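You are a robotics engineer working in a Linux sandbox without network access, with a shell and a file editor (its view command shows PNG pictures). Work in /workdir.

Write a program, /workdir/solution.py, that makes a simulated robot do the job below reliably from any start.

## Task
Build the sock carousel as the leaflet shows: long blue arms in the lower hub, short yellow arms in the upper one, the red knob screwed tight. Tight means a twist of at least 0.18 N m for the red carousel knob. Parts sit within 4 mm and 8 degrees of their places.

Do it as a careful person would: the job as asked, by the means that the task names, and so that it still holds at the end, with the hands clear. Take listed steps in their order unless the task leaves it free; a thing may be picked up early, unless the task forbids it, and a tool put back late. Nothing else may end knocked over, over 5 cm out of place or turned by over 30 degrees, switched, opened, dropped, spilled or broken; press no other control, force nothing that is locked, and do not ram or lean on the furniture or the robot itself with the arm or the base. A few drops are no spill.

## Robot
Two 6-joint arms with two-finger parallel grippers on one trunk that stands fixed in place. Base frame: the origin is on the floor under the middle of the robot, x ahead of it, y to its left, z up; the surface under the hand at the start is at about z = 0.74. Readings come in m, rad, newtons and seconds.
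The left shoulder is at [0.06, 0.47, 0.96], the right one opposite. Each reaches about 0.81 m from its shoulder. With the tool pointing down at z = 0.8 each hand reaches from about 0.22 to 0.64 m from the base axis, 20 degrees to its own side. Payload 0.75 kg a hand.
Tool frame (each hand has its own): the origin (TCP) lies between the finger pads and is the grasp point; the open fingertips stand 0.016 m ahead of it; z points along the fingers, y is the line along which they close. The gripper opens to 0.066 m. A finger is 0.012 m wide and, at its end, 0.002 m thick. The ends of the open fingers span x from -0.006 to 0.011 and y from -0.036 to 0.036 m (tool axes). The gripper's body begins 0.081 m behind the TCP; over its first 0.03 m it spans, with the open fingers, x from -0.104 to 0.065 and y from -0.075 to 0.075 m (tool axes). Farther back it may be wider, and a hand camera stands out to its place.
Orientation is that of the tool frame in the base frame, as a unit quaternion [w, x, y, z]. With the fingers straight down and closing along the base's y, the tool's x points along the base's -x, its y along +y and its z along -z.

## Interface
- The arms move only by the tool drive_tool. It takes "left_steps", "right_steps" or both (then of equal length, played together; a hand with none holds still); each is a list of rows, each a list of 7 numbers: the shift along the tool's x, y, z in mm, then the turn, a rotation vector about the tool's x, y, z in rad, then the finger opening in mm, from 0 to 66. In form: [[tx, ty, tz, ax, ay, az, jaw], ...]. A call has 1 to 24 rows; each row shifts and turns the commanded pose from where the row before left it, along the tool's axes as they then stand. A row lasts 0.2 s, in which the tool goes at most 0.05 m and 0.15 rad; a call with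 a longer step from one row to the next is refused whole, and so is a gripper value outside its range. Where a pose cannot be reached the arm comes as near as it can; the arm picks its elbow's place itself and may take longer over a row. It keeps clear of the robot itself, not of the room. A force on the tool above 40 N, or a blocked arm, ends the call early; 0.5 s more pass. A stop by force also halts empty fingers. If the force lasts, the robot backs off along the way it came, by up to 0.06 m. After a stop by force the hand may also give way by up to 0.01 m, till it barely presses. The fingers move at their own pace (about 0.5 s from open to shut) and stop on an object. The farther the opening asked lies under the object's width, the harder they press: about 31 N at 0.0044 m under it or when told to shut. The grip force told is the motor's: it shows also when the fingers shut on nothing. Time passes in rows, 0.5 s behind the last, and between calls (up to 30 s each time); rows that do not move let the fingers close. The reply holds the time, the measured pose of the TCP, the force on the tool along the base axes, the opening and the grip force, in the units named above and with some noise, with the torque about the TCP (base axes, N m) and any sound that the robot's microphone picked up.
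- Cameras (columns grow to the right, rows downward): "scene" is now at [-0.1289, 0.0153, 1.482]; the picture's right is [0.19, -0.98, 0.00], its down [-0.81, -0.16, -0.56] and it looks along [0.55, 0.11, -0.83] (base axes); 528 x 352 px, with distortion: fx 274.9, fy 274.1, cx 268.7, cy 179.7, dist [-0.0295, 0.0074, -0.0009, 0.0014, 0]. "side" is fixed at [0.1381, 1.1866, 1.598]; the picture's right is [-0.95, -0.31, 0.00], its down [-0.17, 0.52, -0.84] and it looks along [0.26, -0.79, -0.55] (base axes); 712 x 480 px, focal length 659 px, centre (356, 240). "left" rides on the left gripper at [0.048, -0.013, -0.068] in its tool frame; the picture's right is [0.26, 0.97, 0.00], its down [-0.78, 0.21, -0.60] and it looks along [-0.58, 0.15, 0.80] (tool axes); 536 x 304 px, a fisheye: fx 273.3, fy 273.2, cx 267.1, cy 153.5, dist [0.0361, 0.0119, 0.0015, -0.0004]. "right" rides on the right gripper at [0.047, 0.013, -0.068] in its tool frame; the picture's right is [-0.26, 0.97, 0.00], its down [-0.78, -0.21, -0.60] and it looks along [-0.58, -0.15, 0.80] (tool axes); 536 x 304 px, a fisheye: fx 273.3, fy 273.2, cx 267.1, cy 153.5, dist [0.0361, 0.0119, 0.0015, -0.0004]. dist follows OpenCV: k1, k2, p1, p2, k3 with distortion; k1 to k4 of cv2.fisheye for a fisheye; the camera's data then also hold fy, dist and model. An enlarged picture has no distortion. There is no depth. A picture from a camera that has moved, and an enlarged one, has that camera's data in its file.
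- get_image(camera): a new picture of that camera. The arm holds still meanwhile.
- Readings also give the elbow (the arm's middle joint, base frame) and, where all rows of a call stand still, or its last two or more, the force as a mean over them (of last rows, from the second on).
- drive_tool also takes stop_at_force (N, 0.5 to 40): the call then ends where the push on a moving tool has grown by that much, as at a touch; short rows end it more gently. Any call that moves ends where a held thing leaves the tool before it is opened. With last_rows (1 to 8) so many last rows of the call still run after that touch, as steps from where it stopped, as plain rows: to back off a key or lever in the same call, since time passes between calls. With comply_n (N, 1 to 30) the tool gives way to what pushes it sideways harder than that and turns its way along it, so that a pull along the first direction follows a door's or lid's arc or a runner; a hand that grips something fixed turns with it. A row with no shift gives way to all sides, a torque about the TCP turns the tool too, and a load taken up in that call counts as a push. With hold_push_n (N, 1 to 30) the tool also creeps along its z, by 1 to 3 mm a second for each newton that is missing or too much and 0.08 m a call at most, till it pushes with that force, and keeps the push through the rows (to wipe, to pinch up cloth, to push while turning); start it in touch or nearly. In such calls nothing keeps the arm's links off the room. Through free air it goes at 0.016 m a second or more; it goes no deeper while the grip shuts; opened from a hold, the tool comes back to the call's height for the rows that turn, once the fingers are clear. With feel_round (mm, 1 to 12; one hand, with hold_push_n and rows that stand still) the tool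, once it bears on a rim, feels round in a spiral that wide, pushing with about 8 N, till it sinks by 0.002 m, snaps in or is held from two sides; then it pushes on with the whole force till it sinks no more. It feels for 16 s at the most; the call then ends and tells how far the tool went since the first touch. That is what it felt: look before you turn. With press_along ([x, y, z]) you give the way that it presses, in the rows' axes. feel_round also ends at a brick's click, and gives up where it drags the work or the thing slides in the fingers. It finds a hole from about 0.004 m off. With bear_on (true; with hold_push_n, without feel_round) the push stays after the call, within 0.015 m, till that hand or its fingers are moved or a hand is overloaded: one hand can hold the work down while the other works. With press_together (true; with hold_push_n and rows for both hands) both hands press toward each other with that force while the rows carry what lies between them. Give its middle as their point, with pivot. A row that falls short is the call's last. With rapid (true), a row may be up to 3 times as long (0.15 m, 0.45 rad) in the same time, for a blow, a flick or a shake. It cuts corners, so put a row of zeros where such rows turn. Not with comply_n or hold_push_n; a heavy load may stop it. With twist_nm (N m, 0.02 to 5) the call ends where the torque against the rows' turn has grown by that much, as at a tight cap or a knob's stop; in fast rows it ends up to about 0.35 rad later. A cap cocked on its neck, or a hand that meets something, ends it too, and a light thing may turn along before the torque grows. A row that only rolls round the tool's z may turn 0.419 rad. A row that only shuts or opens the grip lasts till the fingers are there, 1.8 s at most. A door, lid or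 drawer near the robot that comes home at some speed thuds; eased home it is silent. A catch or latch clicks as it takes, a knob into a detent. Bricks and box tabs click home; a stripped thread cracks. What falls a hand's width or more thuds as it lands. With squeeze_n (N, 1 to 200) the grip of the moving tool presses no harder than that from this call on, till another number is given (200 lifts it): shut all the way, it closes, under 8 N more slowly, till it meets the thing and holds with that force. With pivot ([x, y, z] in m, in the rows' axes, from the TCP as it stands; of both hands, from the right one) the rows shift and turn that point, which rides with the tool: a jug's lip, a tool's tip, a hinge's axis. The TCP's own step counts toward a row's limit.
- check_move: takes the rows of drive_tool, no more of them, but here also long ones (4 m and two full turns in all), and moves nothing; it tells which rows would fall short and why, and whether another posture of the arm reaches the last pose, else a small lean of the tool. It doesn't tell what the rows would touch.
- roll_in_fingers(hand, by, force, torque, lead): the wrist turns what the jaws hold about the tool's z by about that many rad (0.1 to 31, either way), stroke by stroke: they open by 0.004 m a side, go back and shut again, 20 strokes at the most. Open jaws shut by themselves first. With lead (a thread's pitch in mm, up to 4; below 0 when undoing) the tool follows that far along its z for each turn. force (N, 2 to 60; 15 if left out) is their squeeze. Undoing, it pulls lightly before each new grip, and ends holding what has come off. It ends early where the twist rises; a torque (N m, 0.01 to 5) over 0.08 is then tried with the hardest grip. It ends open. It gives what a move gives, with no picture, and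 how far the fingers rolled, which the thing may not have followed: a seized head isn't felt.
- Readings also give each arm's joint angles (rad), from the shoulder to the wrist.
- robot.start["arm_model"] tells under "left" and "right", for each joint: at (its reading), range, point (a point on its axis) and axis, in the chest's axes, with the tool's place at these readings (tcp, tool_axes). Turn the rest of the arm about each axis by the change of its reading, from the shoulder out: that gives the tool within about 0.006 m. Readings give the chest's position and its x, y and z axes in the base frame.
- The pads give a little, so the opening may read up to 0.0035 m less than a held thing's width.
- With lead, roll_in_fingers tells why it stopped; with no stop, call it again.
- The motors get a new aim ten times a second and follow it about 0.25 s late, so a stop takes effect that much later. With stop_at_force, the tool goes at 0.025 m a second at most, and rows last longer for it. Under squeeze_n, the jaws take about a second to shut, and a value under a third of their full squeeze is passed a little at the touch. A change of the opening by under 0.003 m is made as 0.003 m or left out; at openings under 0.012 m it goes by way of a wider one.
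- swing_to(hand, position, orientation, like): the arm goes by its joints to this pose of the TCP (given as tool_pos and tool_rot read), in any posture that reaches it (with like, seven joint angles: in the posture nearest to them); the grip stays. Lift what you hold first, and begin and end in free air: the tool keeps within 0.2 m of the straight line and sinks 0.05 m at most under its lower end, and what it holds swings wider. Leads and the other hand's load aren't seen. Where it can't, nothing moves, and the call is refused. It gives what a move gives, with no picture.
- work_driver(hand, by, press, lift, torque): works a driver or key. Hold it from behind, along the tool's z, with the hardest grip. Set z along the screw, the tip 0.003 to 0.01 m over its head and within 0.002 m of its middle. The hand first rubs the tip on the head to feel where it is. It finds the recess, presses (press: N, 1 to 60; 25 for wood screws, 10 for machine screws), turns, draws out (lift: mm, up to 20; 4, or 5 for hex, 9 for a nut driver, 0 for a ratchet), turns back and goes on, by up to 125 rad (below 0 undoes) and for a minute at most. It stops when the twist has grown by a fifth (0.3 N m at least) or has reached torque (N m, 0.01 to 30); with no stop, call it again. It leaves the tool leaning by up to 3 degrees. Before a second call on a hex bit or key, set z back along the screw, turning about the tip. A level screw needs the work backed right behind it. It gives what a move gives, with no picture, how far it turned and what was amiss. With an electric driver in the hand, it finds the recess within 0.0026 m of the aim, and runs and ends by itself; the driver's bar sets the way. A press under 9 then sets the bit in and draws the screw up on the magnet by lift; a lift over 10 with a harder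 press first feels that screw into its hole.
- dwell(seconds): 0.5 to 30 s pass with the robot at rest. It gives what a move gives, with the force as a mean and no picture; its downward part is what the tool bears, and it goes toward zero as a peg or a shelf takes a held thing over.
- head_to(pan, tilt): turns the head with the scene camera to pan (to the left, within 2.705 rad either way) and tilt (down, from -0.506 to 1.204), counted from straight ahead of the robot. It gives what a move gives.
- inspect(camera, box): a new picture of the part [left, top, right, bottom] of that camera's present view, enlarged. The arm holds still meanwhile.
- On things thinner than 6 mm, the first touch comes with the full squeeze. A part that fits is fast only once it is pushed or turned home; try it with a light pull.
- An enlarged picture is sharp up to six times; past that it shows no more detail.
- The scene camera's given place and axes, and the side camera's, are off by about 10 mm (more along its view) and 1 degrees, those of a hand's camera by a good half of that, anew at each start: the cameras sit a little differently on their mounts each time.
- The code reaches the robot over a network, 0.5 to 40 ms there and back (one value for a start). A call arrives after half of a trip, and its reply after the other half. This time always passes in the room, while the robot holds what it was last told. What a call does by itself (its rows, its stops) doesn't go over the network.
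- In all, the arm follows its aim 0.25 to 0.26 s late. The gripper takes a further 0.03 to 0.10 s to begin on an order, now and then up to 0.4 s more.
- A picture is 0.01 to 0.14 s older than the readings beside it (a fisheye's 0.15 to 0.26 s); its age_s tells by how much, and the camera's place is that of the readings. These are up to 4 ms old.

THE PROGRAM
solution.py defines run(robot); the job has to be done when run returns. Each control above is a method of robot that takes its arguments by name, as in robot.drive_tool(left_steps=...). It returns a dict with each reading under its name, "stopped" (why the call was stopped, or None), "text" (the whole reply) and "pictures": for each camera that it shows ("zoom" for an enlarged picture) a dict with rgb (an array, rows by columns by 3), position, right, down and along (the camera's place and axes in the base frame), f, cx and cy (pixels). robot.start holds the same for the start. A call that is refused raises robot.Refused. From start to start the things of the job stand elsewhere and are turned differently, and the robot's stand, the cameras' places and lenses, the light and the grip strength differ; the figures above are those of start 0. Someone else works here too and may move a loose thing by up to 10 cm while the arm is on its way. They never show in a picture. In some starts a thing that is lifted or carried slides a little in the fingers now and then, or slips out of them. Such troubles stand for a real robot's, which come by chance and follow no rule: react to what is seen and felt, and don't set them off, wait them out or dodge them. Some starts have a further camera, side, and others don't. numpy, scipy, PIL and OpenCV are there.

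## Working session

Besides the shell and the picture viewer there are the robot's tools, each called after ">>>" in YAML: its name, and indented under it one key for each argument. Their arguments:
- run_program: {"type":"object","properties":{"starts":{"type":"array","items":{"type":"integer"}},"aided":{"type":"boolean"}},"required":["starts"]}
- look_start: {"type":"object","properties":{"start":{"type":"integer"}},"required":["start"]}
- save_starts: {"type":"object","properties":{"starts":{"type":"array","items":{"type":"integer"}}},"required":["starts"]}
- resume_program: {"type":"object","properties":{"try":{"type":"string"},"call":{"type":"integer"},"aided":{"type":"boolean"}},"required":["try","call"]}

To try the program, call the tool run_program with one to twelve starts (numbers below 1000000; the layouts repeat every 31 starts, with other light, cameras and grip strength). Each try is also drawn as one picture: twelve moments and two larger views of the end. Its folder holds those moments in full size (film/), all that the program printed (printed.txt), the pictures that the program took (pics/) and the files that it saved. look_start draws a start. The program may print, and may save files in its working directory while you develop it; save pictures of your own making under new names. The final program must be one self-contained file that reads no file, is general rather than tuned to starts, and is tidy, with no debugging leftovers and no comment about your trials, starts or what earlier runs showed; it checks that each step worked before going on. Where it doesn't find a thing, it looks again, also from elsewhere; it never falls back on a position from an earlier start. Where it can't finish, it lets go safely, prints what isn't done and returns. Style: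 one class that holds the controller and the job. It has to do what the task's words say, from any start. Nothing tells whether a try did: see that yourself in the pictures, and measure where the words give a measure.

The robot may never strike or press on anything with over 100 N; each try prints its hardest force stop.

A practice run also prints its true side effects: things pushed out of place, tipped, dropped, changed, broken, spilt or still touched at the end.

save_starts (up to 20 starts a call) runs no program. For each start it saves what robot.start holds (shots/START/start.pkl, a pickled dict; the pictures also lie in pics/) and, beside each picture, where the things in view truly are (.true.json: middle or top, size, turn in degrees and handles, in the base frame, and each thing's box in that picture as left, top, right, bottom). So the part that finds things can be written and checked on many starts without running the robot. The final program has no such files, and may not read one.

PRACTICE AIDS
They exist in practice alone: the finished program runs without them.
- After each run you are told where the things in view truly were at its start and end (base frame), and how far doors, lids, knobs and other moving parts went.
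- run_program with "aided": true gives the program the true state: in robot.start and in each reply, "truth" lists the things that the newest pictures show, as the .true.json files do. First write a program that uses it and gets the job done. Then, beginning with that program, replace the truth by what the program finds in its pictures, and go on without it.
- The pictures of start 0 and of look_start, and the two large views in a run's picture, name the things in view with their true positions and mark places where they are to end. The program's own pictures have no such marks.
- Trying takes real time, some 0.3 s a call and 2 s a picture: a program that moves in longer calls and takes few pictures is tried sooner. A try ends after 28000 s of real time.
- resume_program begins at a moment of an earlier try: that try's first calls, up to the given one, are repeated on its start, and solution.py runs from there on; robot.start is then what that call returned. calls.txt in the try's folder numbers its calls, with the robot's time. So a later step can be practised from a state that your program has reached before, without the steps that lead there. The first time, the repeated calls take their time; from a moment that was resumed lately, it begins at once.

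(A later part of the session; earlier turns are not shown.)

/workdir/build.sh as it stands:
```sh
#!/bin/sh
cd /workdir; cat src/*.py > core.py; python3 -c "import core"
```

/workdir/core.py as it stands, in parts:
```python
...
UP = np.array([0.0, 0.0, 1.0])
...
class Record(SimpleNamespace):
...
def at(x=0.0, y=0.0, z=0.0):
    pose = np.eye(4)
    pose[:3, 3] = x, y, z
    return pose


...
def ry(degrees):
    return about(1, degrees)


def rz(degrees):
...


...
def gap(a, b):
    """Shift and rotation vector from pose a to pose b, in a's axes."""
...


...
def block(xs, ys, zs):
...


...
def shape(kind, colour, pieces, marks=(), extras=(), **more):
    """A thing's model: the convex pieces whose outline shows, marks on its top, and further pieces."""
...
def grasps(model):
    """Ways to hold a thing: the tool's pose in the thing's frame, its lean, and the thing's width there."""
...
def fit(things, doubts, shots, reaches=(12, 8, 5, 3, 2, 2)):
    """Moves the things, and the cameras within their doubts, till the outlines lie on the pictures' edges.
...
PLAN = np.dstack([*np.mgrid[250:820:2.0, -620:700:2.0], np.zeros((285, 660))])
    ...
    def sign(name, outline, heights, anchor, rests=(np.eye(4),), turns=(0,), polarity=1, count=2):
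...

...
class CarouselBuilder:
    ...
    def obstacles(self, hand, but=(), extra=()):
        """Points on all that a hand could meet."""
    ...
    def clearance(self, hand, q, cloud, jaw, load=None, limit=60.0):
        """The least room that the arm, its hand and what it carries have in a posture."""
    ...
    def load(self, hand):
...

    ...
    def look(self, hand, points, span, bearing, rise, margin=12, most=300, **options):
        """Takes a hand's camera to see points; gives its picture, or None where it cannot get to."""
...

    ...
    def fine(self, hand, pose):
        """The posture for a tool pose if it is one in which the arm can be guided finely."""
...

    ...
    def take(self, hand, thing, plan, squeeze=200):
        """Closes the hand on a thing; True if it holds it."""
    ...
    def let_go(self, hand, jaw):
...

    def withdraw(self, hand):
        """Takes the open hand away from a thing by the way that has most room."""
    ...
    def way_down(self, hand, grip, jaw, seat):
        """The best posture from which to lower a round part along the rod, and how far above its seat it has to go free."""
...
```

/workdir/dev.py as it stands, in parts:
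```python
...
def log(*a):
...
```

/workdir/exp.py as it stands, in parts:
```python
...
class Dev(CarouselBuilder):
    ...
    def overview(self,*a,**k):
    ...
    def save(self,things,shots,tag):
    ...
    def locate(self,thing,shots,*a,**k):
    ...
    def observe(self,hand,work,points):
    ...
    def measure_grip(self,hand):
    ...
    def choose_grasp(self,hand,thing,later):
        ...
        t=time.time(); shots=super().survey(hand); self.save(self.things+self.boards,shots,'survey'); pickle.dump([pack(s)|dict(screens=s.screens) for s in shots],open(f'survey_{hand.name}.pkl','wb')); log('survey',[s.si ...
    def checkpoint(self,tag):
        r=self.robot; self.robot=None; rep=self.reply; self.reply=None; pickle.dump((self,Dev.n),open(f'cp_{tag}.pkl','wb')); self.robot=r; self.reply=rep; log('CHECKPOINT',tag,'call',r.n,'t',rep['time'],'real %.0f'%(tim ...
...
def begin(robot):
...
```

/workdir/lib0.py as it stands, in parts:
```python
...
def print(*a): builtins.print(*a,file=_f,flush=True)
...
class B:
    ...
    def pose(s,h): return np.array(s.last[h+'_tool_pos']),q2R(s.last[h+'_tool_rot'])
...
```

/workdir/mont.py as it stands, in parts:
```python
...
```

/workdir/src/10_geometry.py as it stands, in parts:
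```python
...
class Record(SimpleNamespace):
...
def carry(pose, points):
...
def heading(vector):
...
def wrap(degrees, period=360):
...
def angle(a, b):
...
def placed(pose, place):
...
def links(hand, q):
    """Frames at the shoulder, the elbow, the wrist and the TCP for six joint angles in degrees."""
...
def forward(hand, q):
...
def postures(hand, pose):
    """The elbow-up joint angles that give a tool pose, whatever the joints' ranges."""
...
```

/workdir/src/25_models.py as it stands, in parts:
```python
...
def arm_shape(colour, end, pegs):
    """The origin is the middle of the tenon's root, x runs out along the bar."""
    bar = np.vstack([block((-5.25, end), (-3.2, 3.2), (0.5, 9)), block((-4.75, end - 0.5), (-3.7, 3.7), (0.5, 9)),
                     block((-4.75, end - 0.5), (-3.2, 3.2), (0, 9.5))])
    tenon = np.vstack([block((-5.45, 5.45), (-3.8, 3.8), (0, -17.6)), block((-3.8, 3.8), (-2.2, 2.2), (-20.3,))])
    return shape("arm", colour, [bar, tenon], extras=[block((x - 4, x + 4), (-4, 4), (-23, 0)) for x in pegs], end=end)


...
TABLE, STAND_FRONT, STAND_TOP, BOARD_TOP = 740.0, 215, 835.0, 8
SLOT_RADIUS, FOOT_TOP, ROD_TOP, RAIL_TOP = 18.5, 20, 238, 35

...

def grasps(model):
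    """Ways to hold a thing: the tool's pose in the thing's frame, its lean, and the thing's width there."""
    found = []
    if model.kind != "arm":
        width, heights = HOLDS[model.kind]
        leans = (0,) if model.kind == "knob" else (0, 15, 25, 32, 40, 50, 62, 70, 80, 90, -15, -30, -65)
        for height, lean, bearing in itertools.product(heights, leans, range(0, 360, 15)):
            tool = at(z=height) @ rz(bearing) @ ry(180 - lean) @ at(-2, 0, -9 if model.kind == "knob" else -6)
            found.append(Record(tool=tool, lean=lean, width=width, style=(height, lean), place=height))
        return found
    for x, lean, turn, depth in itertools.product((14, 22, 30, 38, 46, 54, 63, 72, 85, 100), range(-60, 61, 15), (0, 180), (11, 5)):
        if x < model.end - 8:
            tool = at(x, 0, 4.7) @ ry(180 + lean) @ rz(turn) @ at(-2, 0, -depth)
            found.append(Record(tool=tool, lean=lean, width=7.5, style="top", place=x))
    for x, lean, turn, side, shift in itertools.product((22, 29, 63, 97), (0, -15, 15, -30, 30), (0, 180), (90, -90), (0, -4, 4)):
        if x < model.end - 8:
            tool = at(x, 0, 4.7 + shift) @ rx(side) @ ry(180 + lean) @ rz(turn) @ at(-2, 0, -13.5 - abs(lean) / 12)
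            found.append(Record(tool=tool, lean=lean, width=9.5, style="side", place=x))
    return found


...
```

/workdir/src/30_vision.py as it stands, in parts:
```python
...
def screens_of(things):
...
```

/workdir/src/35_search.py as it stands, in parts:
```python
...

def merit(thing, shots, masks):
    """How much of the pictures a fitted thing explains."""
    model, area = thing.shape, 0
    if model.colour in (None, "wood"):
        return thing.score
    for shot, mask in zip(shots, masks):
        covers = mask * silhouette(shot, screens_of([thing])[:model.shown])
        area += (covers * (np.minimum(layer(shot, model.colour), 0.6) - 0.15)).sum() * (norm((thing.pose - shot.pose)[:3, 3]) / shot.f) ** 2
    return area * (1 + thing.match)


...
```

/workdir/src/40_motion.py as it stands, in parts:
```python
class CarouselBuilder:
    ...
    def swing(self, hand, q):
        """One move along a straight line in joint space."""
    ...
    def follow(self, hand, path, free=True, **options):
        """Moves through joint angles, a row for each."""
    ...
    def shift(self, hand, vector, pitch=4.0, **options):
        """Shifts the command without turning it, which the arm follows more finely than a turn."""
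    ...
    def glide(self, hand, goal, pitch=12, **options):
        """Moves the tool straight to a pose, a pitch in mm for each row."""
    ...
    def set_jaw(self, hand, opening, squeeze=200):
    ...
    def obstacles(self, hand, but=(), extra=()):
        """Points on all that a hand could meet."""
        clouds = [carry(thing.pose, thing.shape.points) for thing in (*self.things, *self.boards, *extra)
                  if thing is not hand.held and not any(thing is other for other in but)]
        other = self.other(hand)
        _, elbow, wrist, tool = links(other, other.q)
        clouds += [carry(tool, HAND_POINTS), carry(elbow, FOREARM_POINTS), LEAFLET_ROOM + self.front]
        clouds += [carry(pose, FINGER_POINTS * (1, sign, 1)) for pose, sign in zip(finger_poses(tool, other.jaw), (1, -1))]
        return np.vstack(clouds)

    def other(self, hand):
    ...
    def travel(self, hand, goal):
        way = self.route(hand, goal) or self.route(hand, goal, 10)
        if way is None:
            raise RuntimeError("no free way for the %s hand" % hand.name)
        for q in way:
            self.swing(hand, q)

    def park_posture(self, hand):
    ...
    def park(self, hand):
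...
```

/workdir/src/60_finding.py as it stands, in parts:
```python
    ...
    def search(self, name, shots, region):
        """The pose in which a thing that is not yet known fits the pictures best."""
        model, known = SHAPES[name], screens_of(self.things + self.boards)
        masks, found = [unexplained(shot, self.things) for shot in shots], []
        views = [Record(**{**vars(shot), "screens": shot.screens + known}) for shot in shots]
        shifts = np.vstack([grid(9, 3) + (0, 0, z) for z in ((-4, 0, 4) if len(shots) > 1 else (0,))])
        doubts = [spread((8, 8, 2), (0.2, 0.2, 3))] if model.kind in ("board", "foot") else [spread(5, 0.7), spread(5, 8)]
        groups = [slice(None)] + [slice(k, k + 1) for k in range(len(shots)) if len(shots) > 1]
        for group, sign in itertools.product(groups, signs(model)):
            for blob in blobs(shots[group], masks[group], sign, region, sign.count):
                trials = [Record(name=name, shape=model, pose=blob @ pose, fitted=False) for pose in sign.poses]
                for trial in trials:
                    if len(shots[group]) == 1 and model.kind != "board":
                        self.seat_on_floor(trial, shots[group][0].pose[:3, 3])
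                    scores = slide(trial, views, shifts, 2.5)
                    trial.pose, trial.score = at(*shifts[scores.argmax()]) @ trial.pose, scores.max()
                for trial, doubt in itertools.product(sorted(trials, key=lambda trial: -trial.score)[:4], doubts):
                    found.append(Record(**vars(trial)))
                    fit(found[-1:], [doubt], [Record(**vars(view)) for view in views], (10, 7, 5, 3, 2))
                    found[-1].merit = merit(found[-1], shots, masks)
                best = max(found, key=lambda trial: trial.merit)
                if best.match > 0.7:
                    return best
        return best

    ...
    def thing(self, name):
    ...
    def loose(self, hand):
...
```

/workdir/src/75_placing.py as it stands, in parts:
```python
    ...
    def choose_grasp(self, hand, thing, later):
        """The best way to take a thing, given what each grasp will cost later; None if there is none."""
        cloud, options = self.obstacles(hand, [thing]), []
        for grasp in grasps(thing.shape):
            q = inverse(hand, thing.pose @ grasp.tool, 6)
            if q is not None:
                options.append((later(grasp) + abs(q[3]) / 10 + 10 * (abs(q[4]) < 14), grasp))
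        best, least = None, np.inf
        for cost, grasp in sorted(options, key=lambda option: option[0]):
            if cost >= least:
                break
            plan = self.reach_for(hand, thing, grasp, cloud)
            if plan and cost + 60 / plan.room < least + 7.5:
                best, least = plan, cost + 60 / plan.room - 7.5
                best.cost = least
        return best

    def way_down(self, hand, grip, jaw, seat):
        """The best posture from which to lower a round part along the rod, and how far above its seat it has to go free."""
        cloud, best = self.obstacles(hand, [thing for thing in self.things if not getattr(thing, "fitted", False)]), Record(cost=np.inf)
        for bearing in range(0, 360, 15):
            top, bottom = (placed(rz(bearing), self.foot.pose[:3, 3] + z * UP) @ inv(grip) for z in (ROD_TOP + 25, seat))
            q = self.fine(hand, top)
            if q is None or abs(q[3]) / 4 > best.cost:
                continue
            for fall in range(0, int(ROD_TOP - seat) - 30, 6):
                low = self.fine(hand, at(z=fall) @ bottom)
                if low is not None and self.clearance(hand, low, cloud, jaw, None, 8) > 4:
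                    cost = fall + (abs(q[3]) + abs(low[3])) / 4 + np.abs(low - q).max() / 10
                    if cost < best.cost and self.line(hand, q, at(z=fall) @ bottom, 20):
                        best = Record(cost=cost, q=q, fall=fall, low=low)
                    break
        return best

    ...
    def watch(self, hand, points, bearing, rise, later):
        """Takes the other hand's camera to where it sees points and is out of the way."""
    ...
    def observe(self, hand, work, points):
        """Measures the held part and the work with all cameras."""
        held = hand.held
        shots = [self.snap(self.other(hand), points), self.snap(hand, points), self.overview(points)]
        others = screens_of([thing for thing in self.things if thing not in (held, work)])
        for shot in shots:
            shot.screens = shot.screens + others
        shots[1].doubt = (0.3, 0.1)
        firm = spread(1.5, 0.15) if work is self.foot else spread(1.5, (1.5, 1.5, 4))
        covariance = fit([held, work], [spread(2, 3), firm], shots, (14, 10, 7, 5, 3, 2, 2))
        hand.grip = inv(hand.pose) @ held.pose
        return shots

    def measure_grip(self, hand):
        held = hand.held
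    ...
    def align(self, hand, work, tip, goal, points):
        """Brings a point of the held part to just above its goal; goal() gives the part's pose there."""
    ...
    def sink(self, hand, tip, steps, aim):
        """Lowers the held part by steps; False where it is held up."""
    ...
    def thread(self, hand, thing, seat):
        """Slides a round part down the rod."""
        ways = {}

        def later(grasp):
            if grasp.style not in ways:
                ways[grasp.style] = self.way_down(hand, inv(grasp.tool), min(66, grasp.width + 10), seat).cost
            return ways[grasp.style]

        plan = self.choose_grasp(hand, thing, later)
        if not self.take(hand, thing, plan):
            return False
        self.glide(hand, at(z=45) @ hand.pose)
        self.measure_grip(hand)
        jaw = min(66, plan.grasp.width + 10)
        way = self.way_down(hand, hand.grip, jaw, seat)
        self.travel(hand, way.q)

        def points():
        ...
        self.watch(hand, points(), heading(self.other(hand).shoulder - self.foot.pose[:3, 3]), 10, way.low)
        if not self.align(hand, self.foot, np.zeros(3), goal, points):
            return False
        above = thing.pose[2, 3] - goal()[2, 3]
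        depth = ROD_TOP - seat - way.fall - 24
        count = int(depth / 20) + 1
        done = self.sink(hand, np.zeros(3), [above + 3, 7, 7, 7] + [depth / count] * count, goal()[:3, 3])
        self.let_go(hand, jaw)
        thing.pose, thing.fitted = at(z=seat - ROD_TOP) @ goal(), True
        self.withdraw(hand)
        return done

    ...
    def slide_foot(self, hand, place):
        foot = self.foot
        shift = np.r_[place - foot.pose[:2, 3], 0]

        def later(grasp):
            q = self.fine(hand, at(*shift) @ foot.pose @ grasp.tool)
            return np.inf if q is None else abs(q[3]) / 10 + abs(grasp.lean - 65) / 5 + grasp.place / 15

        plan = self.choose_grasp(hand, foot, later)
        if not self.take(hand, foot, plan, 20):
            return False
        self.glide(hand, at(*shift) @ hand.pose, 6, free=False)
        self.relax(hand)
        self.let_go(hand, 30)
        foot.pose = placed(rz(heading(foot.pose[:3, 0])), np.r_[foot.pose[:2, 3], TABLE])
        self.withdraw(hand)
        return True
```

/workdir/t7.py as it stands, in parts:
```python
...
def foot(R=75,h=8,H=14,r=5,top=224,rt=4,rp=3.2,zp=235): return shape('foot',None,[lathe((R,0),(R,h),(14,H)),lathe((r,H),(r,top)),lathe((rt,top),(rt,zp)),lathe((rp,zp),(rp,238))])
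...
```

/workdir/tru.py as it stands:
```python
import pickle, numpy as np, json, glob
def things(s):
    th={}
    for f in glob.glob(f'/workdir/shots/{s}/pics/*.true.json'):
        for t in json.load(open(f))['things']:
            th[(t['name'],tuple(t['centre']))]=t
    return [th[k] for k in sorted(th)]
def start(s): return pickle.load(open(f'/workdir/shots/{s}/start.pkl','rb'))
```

```bash
cd /workdir; python3 - <<'E'
p='src/60_finding.py'; s=open(p).read()
s=s.replace('''                    fit(found[-1:], [doubt], [Record(**vars(view)) for view in views], (10, 7, 5, 3, 2))
                    found[-1].merit = merit(found[-1], shots, masks)
''','''                    found[-1].merit = merit(found[-1], doubt, views, masks)
''')
open(p,'w').write(s)
p='src/35_search.py'; s=open(p).read()
s=s.replace('''def merit(thing, shots, masks):
    """How much of the pictures a fitted thing explains."""
    model, area = thing.shape, 0
''','''def merit(thing, doubt, shots, masks):
    """Fits a thing, and tells how much of the pictures it then explains."""
    model, area, shots = thing.shape, 0, [Record(**vars(shot)) for shot in shots]
    fit([thing], [doubt], shots, (10, 7, 5, 3, 2))
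''').replace('return area * (1 + thing.match)','return area * thing.match')
open(p,'w').write(s)
E
./build.sh; export OMP_NUM_THREADS=1 OPENBLAS_NUM_THREADS=1; python3 t12.py 014_start2 > v/o1 & python3 t12.py 014_start7 > v/o2; wait; cat v/o1 v/o2 | grep " arm"; tail -22 runs/014_start7/log.txt | cut -c1-200
```

```text
   blue arm [-0.9 -5.4 -2.8] m0.91 dy-0 tilt 0/0
   blue arm [-0.8 -5.9 -3.3] m0.86 dy-0 tilt 0/0
   blue arm [-1.1 -5.8 -3.3] m0.90 dy-0 tilt 2/0
   blue arm [-0.9 -4.3 -2.6] m0.90 dy0 tilt 4/3
   blue arm [-0.8 -6.3 -3.4] m0.85 dy-0 tilt 8/7
   yellow arm [ 0.   4.8 -5. ] m0.91 dy1 tilt 2/0
   yellow arm [ 1.5  4.5 -5.8] m0.97 dy1 tilt 1/0
   yellow arm [ 0.8  4.5 -5.4] m0.96 dy1 tilt 1/0
   yellow arm [-0.7  4.6 -4.9] m0.92 dy1 tilt 1/0
   yellow arm [-0.3  6.2 -5.3] m0.88 dy1 tilt 5/0
   blue arm [-3.6 -6.4 -1.5] m0.84 dy179 tilt 3/0
   blue arm [-1.4 -8.  -1.8] m0.89 dy179 tilt 2/0
   blue arm [-3.4 -9.  -3.5] m0.90 dy-0 tilt 1/0
   blue arm [-4.6 -7.  -2.8] m0.96 dy-0 tilt 1/0
   blue arm [-8.3 -8.8  3.1] m0.69 dy2 tilt 91/90
   yellow arm [-3.8 -1.8 -2.3] m0.93 dy-0 tilt 1/0
   yellow arm [-3.3 -1.9 -2.6] m0.97 dy-0 tilt 3/3
   yellow arm [-4.4 -0.7 -0.8] m0.92 dy0 tilt 90/90
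   yellow arm [-3.8 -0.3 -2.8] m0.93 dy-0 tilt 1/0
   yellow arm [-4.   0.1 -2.3] m0.92 dy-0 tilt 90/90
    self.travel(hand, way.q)
    ~~~~~~~~~~~^^^^^^^^^^^^^
  File "/workdir/core.py", line 915, in travel
    self.swing(hand, q)
    ~~~~~~~~~~^^^^^^^^^
  File "/workdir/core.py", line 718, in swing
    self.note(self.robot.swing_to(
              ~~~~~~~~~~~~~~~~~~~^
        hand=hand.name, position=(pose[:3, 3] / 1000).tolist(), like=like.tolist(),
        ^^^^^^^^^^^^^^^^^^^^^^^^^^^^^^^^^^^^^^^^^^^^^^^^^^^^^^^^^^^^^^^^^^^^^^^^^^^
        orientation=np.roll(Rotation.from_matrix(pose[:3, :3]).as_quat(), 1).tolist()))
        ^^^^^^^^^^^^^^^^^^^^^^^^^^^^^^^^^^^^^^^^^^^^^^^^^^^^^^^^^^^^^^^^^^^^^^^^^^^^^^
  File "/workdir/dev.py", line 19, in call
    try: r=f(**k)
           ~^^^^^
    return self._answer()
           ~~~~~~~~~~~~^^
Refused: it found no way there; nothing moved
```

```bash
cd /workdir; tail -4 runs/014_start7/calls.txt | cut -c1-300; python3 - <<'E'
from exp import *
b,_=pickle.load(open('runs/014_start7/cp_post.pkl','rb'))
print(b.right.q,b.right.pose[:3,3],b.right.pose[:3,2],b.foot.pose[:3,3])
g=[g for g in grasps(SHAPES['blue hub']) if g.style==(17,50)][0]
w=b.way_down(b.left,inv(g.tool),66,95); print(w, forward(b.left,w.q)[:3,3],forward(b.left,w.q)[:3,2], links(b.left,w.q)[2][:3,3])
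print(b.clearance(b.left,w.q,b.obstacles(b.left,b.things),58))
E
grep -n "^locate\|^  " runs/014_start7/log.txt | sed -n 17,26p | cut -c1-200; python3 mont.py 2 700 runs/014_start7/film/11_*.png
```

```text
136 189.6 s drive_tool
137 191.1 s drive_tool
138 192.1 s dwell
139 192.1 s inspect
[ 35.16   5.54 110.39  52.41  42.34 -43.99] [ 322.59 -154.7   994.92] [ 0.09  0.72 -0.69] [454.19  82.3  739.98]
Record(cost=np.float64(33.430571972682436), q=array([-28.11,  50.37,  39.91, -49.98,  91.27,  91.42]), fall=6, low=array([-28.11,  59.22,  55.38, -52.15,  75.84, 110.41])) [ 455.84   85.17 1025.37] [-0.38 -0.66 -0.64] [ 532.34  217.66 1153.74]
60.0
25:  glide True [527.42  72.82 854.27] miss [ 0.28 -0.42 -2.16] [ 0.02 -0.15  0.23] q [-38.  54.  91.  10. -46.  -6.] F [-6.6, 4.3, 5.0] w 30.0
26:  creep [ 0.29 -0.42 -7.14] cmd [-0.49 -1.4  -7.25] -> [ 0.15 -0.64 -0.56] F [-4.6, 4.7, 4.4]
27:  creep [ 0.15 -0.64 -9.56] cmd [ 0.15 -0.64 -9.56] -> [ 0.28  0.21 -0.08] F [-5.6, 4.9, 5.5]
28:  creep [ 0.28  0.21 -8.08] cmd [ 1.53  1.79 -8.16] -> [-0.43  1.    0.3 ] F [-5.4, 3.9, 5.4]
29:  jaw (0, 20) 9.7 17.4 [0.4  0.17 1.01]
30:  glide True [433.75  72.99 832.98] miss [-16.9  -14.08  -0.31] [ 2.9  -0.03  0.4 ] q [-45.  52. 106.  -3. -59.   1.] F [12.7, 1.3, -8.6] w 9.7
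31:  jaw (30,) 29.6 0.0 [ 0.12 -0.02  0.71]
32:  glide True [415.36 122.65 841.92] miss [ 0.04 -0.18  1.06] [-0.03 -0.02 -0.16] q [-44.  48. 118.   2. -67.  -0.] F [3.9, -3.6, -6.6] w 29.6
34:locate foot 0.77 [454.19  82.3  739.98] [ 0.49 -1.7  -0.02  0.19 -0.07  0.01] t 154.5
37:  glide True [533.74  57.45 828.  ] miss [-1.47 -0.07 -2.88] [ 0.52 -0.12 -0.22] q [-27.  65.  59. -78.  53. 115.] F [-9.2, 5.3, 3.4] w 43.7
```

View /workdir/v/a.png

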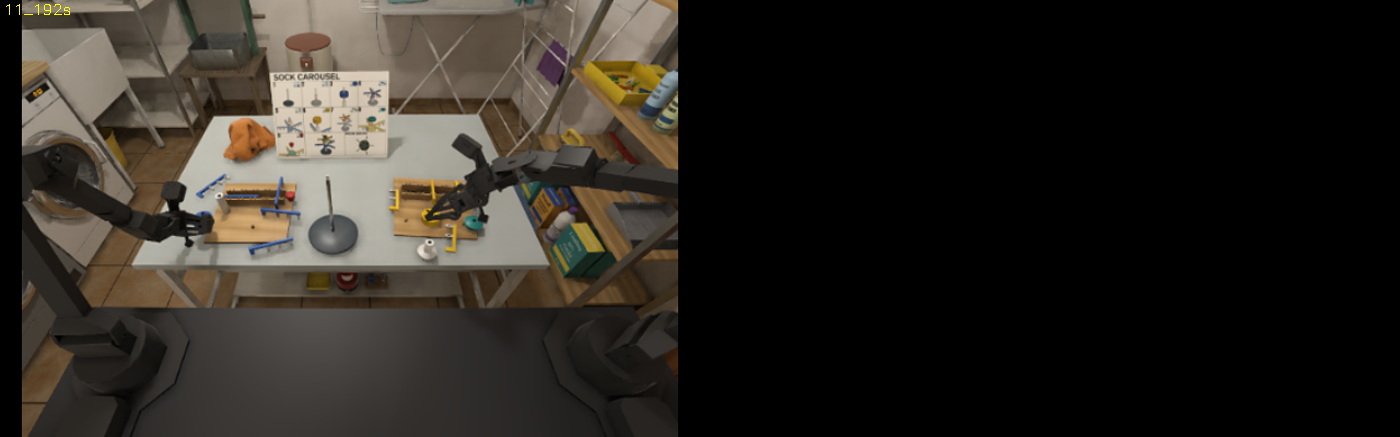

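```bash
cd /workdir; python3 - <<'E'
p='src/40_motion.py'; s=open(p).read()
s=s.replace('''        for q in way:
            self.swing(hand, q)
''','''        while way:
            places = np.array([forward(hand, q)[:3, 3] for q in np.linspace(hand.q, way[0], 9)])
            bulge = norm(places - np.linspace(places[0], places[-1], 9), axis=1).max()
            if bulge > 130 or places[:, 2].min() < min(places[0, 2], places[-1, 2]) - 30:
                way.insert(0, (hand.q + way[0]) / 2)
            else:
                self.swing(hand, way.pop(0))
''')
s=s.replace('not any(thing is other for other in but)','thing not in but')
open(p,'w').write(s)

p='src/25_models.py'; s=open(p).read()
s=s.replace('block((x - 4, x + 4), (-4, 4), (-23, 0))','block((x - 4.5, x + 4.5), (-3.3, 3.3), (-23, 0))')
s=s.replace('''def grasps(model):''','''def strain(q):
    """How awkward a posture is for fine work."""
    return abs(q[3]) / 8 + max(abs(q[4]) - 60, 0) / 3 + max(25 - abs(q[4]), 0) + max(45 - q[2], 0) / 2


def slot_pose(hub_pose, k):
    return hub_pose @ rz(72 * k) @ at(SLOT_RADIUS, 0, 24)


def grasps(model):''')
s=s.replace('SLOT_RADIUS, FOOT_TOP, ROD_TOP, RAIL_TOP = 18.5, 20, 238, 35','SLOT_RADIUS, FOOT_TOP, ROD_TOP, RAIL_TOP, TENON = 18.5, 20, 238, 35, 20.3')
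open(p,'w').write(s)

p='src/60_finding.py'; s=open(p).read()
s+='''
    def examine(self, hand, thing):
        """Finds a loose part afresh in two close pictures; False if it is no longer there."""
        middle, points = carry(thing.pose, thing.shape.middle), carry(thing.pose, thing.shape.key)
        home, span = heading(hand.shoulder - middle), 110 + 1.2 * thing.shape.radius
        across = home + wrap(heading(thing.pose[:3, 0]) + 90 - home, 180) if thing.shape.kind == "arm" else home
        screens = screens_of([other for other in self.things + self.boards if other is not thing])
        shots = [self.look(hand, points, span, bearing, rise, 25, screens=screens) for bearing, rise in ((across, 42), (home, 88))]
        shots = [shot for shot in shots if shot]
        self.things.remove(thing)
        found = self.search(thing.name, shots, norm(PLAN[..., :2] - middle[:2], axis=2) < 30) if shots else None
        self.things.append(thing)
        thing.match = found.match if found else 0
        if thing.match > 0.55:
            thing.pose = found.pose
        return thing.match > 0.55
'''
open(p,'w').write(s)

p='src/75_placing.py'; s=open(p).read()
s=s.replace('later(grasp) + abs(q[3]) / 10 + 10 * (abs(q[4]) < 14)','later(grasp) + strain(q) / 2')
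s=s.replace('if q is None or abs(q[3]) / 4 > best.cost:','if q is None or strain(q) > best.cost:')
s=s.replace('cost = fall + (abs(q[3]) + abs(low[3])) / 4 + np.abs(low - q).max() / 10','cost = fall / 2 + strain(q) + strain(low) / 2 + np.abs(low - q).max() / 10')
s=s.replace('if not getattr(thing, "fitted", False)','if not thing.fitted')
s=s.replace('''        self.glide(hand, at(*shift) @ hand.pose, 6, free=False)
''','''        goal = at(*shift) @ hand.pose
        self.glide(hand, at(z=4) @ goal, 6, free=False)
        self.shift(hand, (goal[:3, 3] - hand.pose[:3, 3]) * (1, 1, 0))
''')
s=s.replace('''        plan = self.choose_grasp(hand, thing, later)
        if not self.take(hand, thing, plan):''','''        self.examine(hand, thing)
        plan = self.choose_grasp(hand, thing, later)
        if not self.take(hand, thing, plan):''')
s=s.replace('''        thing.pose, thing.fitted = at(z=seat - ROD_TOP) @ goal(), True
''','''        thing.pose, thing.fitted, thing.arms = at(z=seat - ROD_TOP) @ goal(), True, {}
''')
s=s.replace('''        hand.grip = inv(hand.pose) @ held.pose
        return shots
''','''        hand.grip = inv(hand.pose) @ held.pose
        self.carry_arms(work)
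        return shots
''')
s=s.replace('''        others = screens_of([thing for thing in self.things if thing not in (held, work)])''','''        others = screens_of([thing for thing in self.things if thing.fitted and thing not in (held, work)])''')
open(p,'w').write(s)
E
cat > src/80_arms.py <<'E'

    # ------------------------------------------------------------------------ the arms

    def carry_arms(self, hub):
        for k, arm in getattr(hub, "arms", {}).items():
            arm.pose = slot_pose(hub.pose, k)

    def ways_in(self, hand, grip, hub, headings):
        """For each heading at which an arm with this grip can be put into a hub: the cost and the postures."""
        core = np.vstack([carry(thing.pose, thing.shape.points) for thing in self.things
                          if thing.fitted and thing.shape.kind != "arm"])
        ways, room = [], None
        for bearing in headings:
            tool = slot_pose(placed(rz(bearing), hub.pose[:3, 3]), 0) @ inv(grip)
            q, low = self.fine(hand, at(z=TENON + 25) @ tool), self.fine(hand, tool)
            if q is not None and low is not None and np.abs(q - low).max() < 25:
                room = room or self.clearance(hand, low, core, 18, None, 10)
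                if room < 2.5:
                    return []
                ways.append(Record(cost=strain(q) + strain(low) / 2 + 60 / room, heading=bearing, q=q, low=low))
        return ways

    def free_slots(self, hub):
        return {k: heading(slot_pose(hub.pose, k)[:3, 0]) for k in range(5) if k not in hub.arms}

    def way_in(self, hand, grip, hub, turning):
        """The best way to a free slot, if need be after turning the hub."""
        slots = self.free_slots(hub)
        ways = self.ways_in(hand, grip, hub, [*slots.values(), *range(0, 360 * (turning and bool(hub.arms)), 20)])
        for way in ways:
            way.slot = min(slots, key=lambda k: abs(wrap(way.heading - slots[k])))
            way.turn = wrap(way.heading - slots[way.slot])
            way.cost += (25 + abs(way.turn) / 15) * (abs(way.turn) > 1e-6)
        return min(ways, key=lambda way: way.cost, default=Record(cost=np.inf))

    def stroke(self, hand, hub, turn):
        """The best path for a fingertip that turns a hub by one of its arms, or None."""
        axis, best = hub.pose[:3, 3], None
        home, way = heading(axis - hand.shoulder), np.sign(turn)
        cloud = self.obstacles(hand, hub.arms.values())
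        own = np.vstack([carry(arm.pose, arm.shape.points) for arm in hub.arms.values()])
        for arm, lean, roll in itertools.product(hub.arms.values(), (0, 20, 35, 50), (0, 180)):
            radius, first = arm.shape.end - 12, heading(arm.pose[:3, 0])
            tool = rz(home) @ ry(180 - lean) @ rz(roll) @ at(z=-16)
            bearings = np.linspace(first - 22 * way, first + turn - 6 * way, int(abs(turn) / 7) + 4)
            poses = [at(*carry(at(*axis) @ rz(bearing), (radius, 0, 22))) @ tool for bearing in bearings]
            path = [self.fine(hand, pose) for pose in (at(z=35) @ poses[0], *poses, at(z=35) @ poses[-1])]
            if all(q is not None for q in path) and np.abs(np.diff(path, axis=0)).max() < 25:
                cost = np.mean([strain(q) for q in path]) + lean / 5 + roll / 60
                if ((best is None or cost < best.cost) and self.clearance(hand, path[1], own, 0, None, 8) > 3
                        and all(self.clearance(hand, q, cloud, 0, None, 15) > 10 for q in path)):
                    best = Record(cost=cost, hand=hand, path=path)
        return best

    def turn_hub(self, hub, turn):
        strokes = [stroke for stroke in (self.stroke(hand, hub, turn) for hand in self.hands) if stroke]
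        if not strokes:
            raise RuntimeError("the hub cannot be turned")
        stroke = min(strokes, key=lambda stroke: stroke.cost)
        hand = stroke.hand
        self.park(self.other(hand))
        self.set_jaw(hand, 0)
        self.travel(hand, stroke.path[0])
        self.glide(hand, forward(hand, stroke.path[1]))
        self.follow(hand, stroke.path[2:-1])
        self.follow(hand, stroke.path[-3:-2])
        self.glide(hand, at(z=35) @ hand.pose)
        hub.pose = hub.pose @ rz(turn)
        self.carry_arms(hub)
        self.set_jaw(hand, 66)
        shot = self.look(hand, carry(hub.pose, hub.shape.key), 170, heading(hand.shoulder - hub.pose[:3, 3]), 55)
        shot.screens += screens_of([self.foot])
        self.locate(hub, [shot], 3, range(-20, 21, 4), (1.5, (1, 1, 5)))
        self.carry_arms(hub)

    def insert(self, hand, hub):
        """Puts the arm in a hand into a free slot."""
        arm, tip = hand.held, -TENON * UP
        way = self.way_in(hand, hand.grip, hub, False)
        self.travel(hand, way.q)

        def points():
            return np.vstack([carry(hub.pose, hub.shape.key), carry(arm.pose, block((-6, 70), (0,), (-20, 10)))])

        def goal():
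            return slot_pose(hub.pose, way.slot) @ at(z=TENON)

        home = heading(self.other(hand).shoulder - hub.pose[:3, 3])
        self.watch(hand, points(), home + wrap(way.heading + 90 - home, 180) / 2, 30, way.low)
        if not self.align(hand, hub, tip, goal, points):
            return False
        above = arm.pose[2, 3] - goal()[2, 3]
        done = self.sink(hand, tip, [above + 3, 6, 6, 4, 3, 3], carry(goal(), tip))
        self.observe(hand, hub, points())
        self.let_go(hand, 18)
        arm.fitted, hub.arms[way.slot] = True, arm
        self.withdraw(hand)
        return done

    def fit_arm(self, hand, arm, hub):
        ways = {}

        def later(grasp):
            if grasp.style != "top":
                return np.inf
            return self.way_in(hand, inv(grasp.tool), hub, True).cost + 0.3 * grasp.place

        plan = self.choose_grasp(hand, arm, later)
        way = self.way_in(hand, inv(plan.grasp.tool), hub, True)
        if abs(way.turn) > 1:
            self.turn_hub(hub, way.turn)
        self.examine(hand, arm)
        plan = self.choose_grasp(hand, arm, lambda grasp: np.inf if grasp.style != "top" else
                                 self.way_in(hand, inv(grasp.tool), hub, False).cost + 0.3 * grasp.place)
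        if not self.take(hand, arm, plan):
            return False
        self.glide(hand, at(z=45) @ hand.pose)
        self.measure_grip(hand)
        return self.insert(hand, hub)
E
python3 - <<'E'
p='/workdir/exp.py'; s=open(p).read()
s=s.replace("    def checkpoint(","""    def search(self,name,shots,region):
        t=super().search(name,shots,region)
        if region.sum()<2000: self.save([t],shots,'exam'); log(' examine',shots[0].n,name,'%.2f'%t.match,t.pose[:3,3],'hd %.0f tilt %.0f'%(heading(t.pose[:3,0]),angle(t.pose[:3,2],UP)))
        return t
    def turn_hub(self,hub,turn):
        p=hub.pose; log('turn',turn); super().turn_hub(hub,turn); log(' turned %.1f'%heading((inv(p)@hub.pose)[:3,0]))
    def checkpoint(""")
open(p,'w').write(s)
E
./build.sh
cat > solution.py <<'E'
import sys; sys.path.insert(0,'/workdir')
from exp import *
def run(robot):
  try:
    b=begin(robot); h=b.left
    if b.foot.pose[0,3]>450:
        log('slide',b.slide_foot(h,np.array([max(b.front[0]+85,400),70.])))
        K=b.foot.shape.key; s=b.look(b.right,carry(b.foot.pose,K),300,-120,25); b.locate(b.foot,[s,b.overview(carry(b.foot.pose,K))],20,doubt=((8,8,1),.2))
    b.checkpoint('foot')
    log('post',b.thread(h,b.thing('post'),20)); b.checkpoint('post')
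    hub=b.thing('blue hub'); log('hub',b.thread(h,hub,95)); b.checkpoint('hub')
    for k in range(3):
        arm=max([t for t in b.loose(h) if t.name=='blue arm'],key=lambda t:t.pose[2,3])
        log('arm',b.fit_arm(h,arm,hub)); log('  rel',[gap(slot_pose(hub.pose,k),a.pose)*[1,1,1,57,57,57] for k,a in hub.arms.items() if a is arm]); b.checkpoint('arm%d'%k)
  except Exception: log(traceback.format_exc())
E
```

```text
(no output)
```

>>> run_program:
  starts: [2]

```text
start 2: the program ran to its end; ended at 337 s after 292 calls; force stops 0; side effects: sa long on the floor; sa long is still touched; picture: runs/015_start2/film.png
truly, at the start (base frame, m): carousel foot middle [0.487, -0.034, 0.859], turned 88.0 degrees; blue hub middle [0.361, 0.418, 0.757], turned 67.0 degrees; long blue peg arm middle [0.554, 0.457, 0.759], turned 170.0 degrees; long blue peg arm middle [0.568, 0.365, 0.768], turned 0.0 degrees; long blue peg arm middle [0.568, 0.325, 0.768], turned 0.0 degrees; long blue peg arm middle [0.568, 0.285, 0.768], turned 0.0 degrees; long blue peg arm middle [0.572, 0.205, 0.763], turned -139.0 degrees; yellow hub middle [0.445, -0.292, 0.76], turned -87.0 degrees; short yellow peg arm middle [0.556, -0.206, 0.768], turned 3.0 degrees; short yellow peg arm middle [0.559, -0.246, 0.768], turned 3.0 degrees; short yellow peg arm middle [0.561, -0.286, 0.768], turned 3.0 degrees; short yellow peg arm middle [0.563, -0.326, 0.768], turned 3.0 degrees; short yellow peg arm middle [0.565, -0.366, 0.768], turned 3.0 degrees; white carousel post middle [0.336, 0.315, 0.777], turned 128.0 degrees; white flanged spool middle [0.352, -0.161, 0.768], turned -35.0 degrees; teal hub cover middle [0.446, -0.365, 0.761], turned 86.0 degrees
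truly, at the end (base frame, m): carousel foot middle [0.404, 0.073, 0.859], turned 88.0 degrees; blue hub middle [0.404, 0.072, 0.848], turned 23.0 degrees; long blue peg arm middle [0.554, 0.457, 0.759], turned 170.0 degrees; long blue peg arm middle [0.48, 0.191, 0.916], turned -94.0 degrees; long blue peg arm middle [0.568, 0.325, 0.768], turned 0.0 degrees; long blue peg arm middle [0.568, 0.285, 0.768], turned 0.0 degrees; long blue peg arm middle [0.166, 0.182, 0.044], turned 28.0 degrees; yellow hub middle [0.445, -0.292, 0.76], turned -87.0 degrees; short yellow peg arm middle [0.556, -0.206, 0.768], turned 3.0 degrees; short yellow peg arm middle [0.559, -0.246, 0.768], turned 3.0 degrees; short yellow peg arm middle [0.561, -0.286, 0.768], turned 3.0 degrees; short yellow peg arm middle [0.563, -0.326, 0.768], turned 3.0 degrees; short yellow peg arm middle [0.565, -0.366, 0.768], turned 3.0 degrees; white carousel post middle [0.404, 0.073, 0.798], turned 48.0 degrees; white flanged spool middle [0.352, -0.161, 0.768], turned -35.0 degrees; teal hub cover middle [0.446, -0.365, 0.761], turned 86.0 degrees
```

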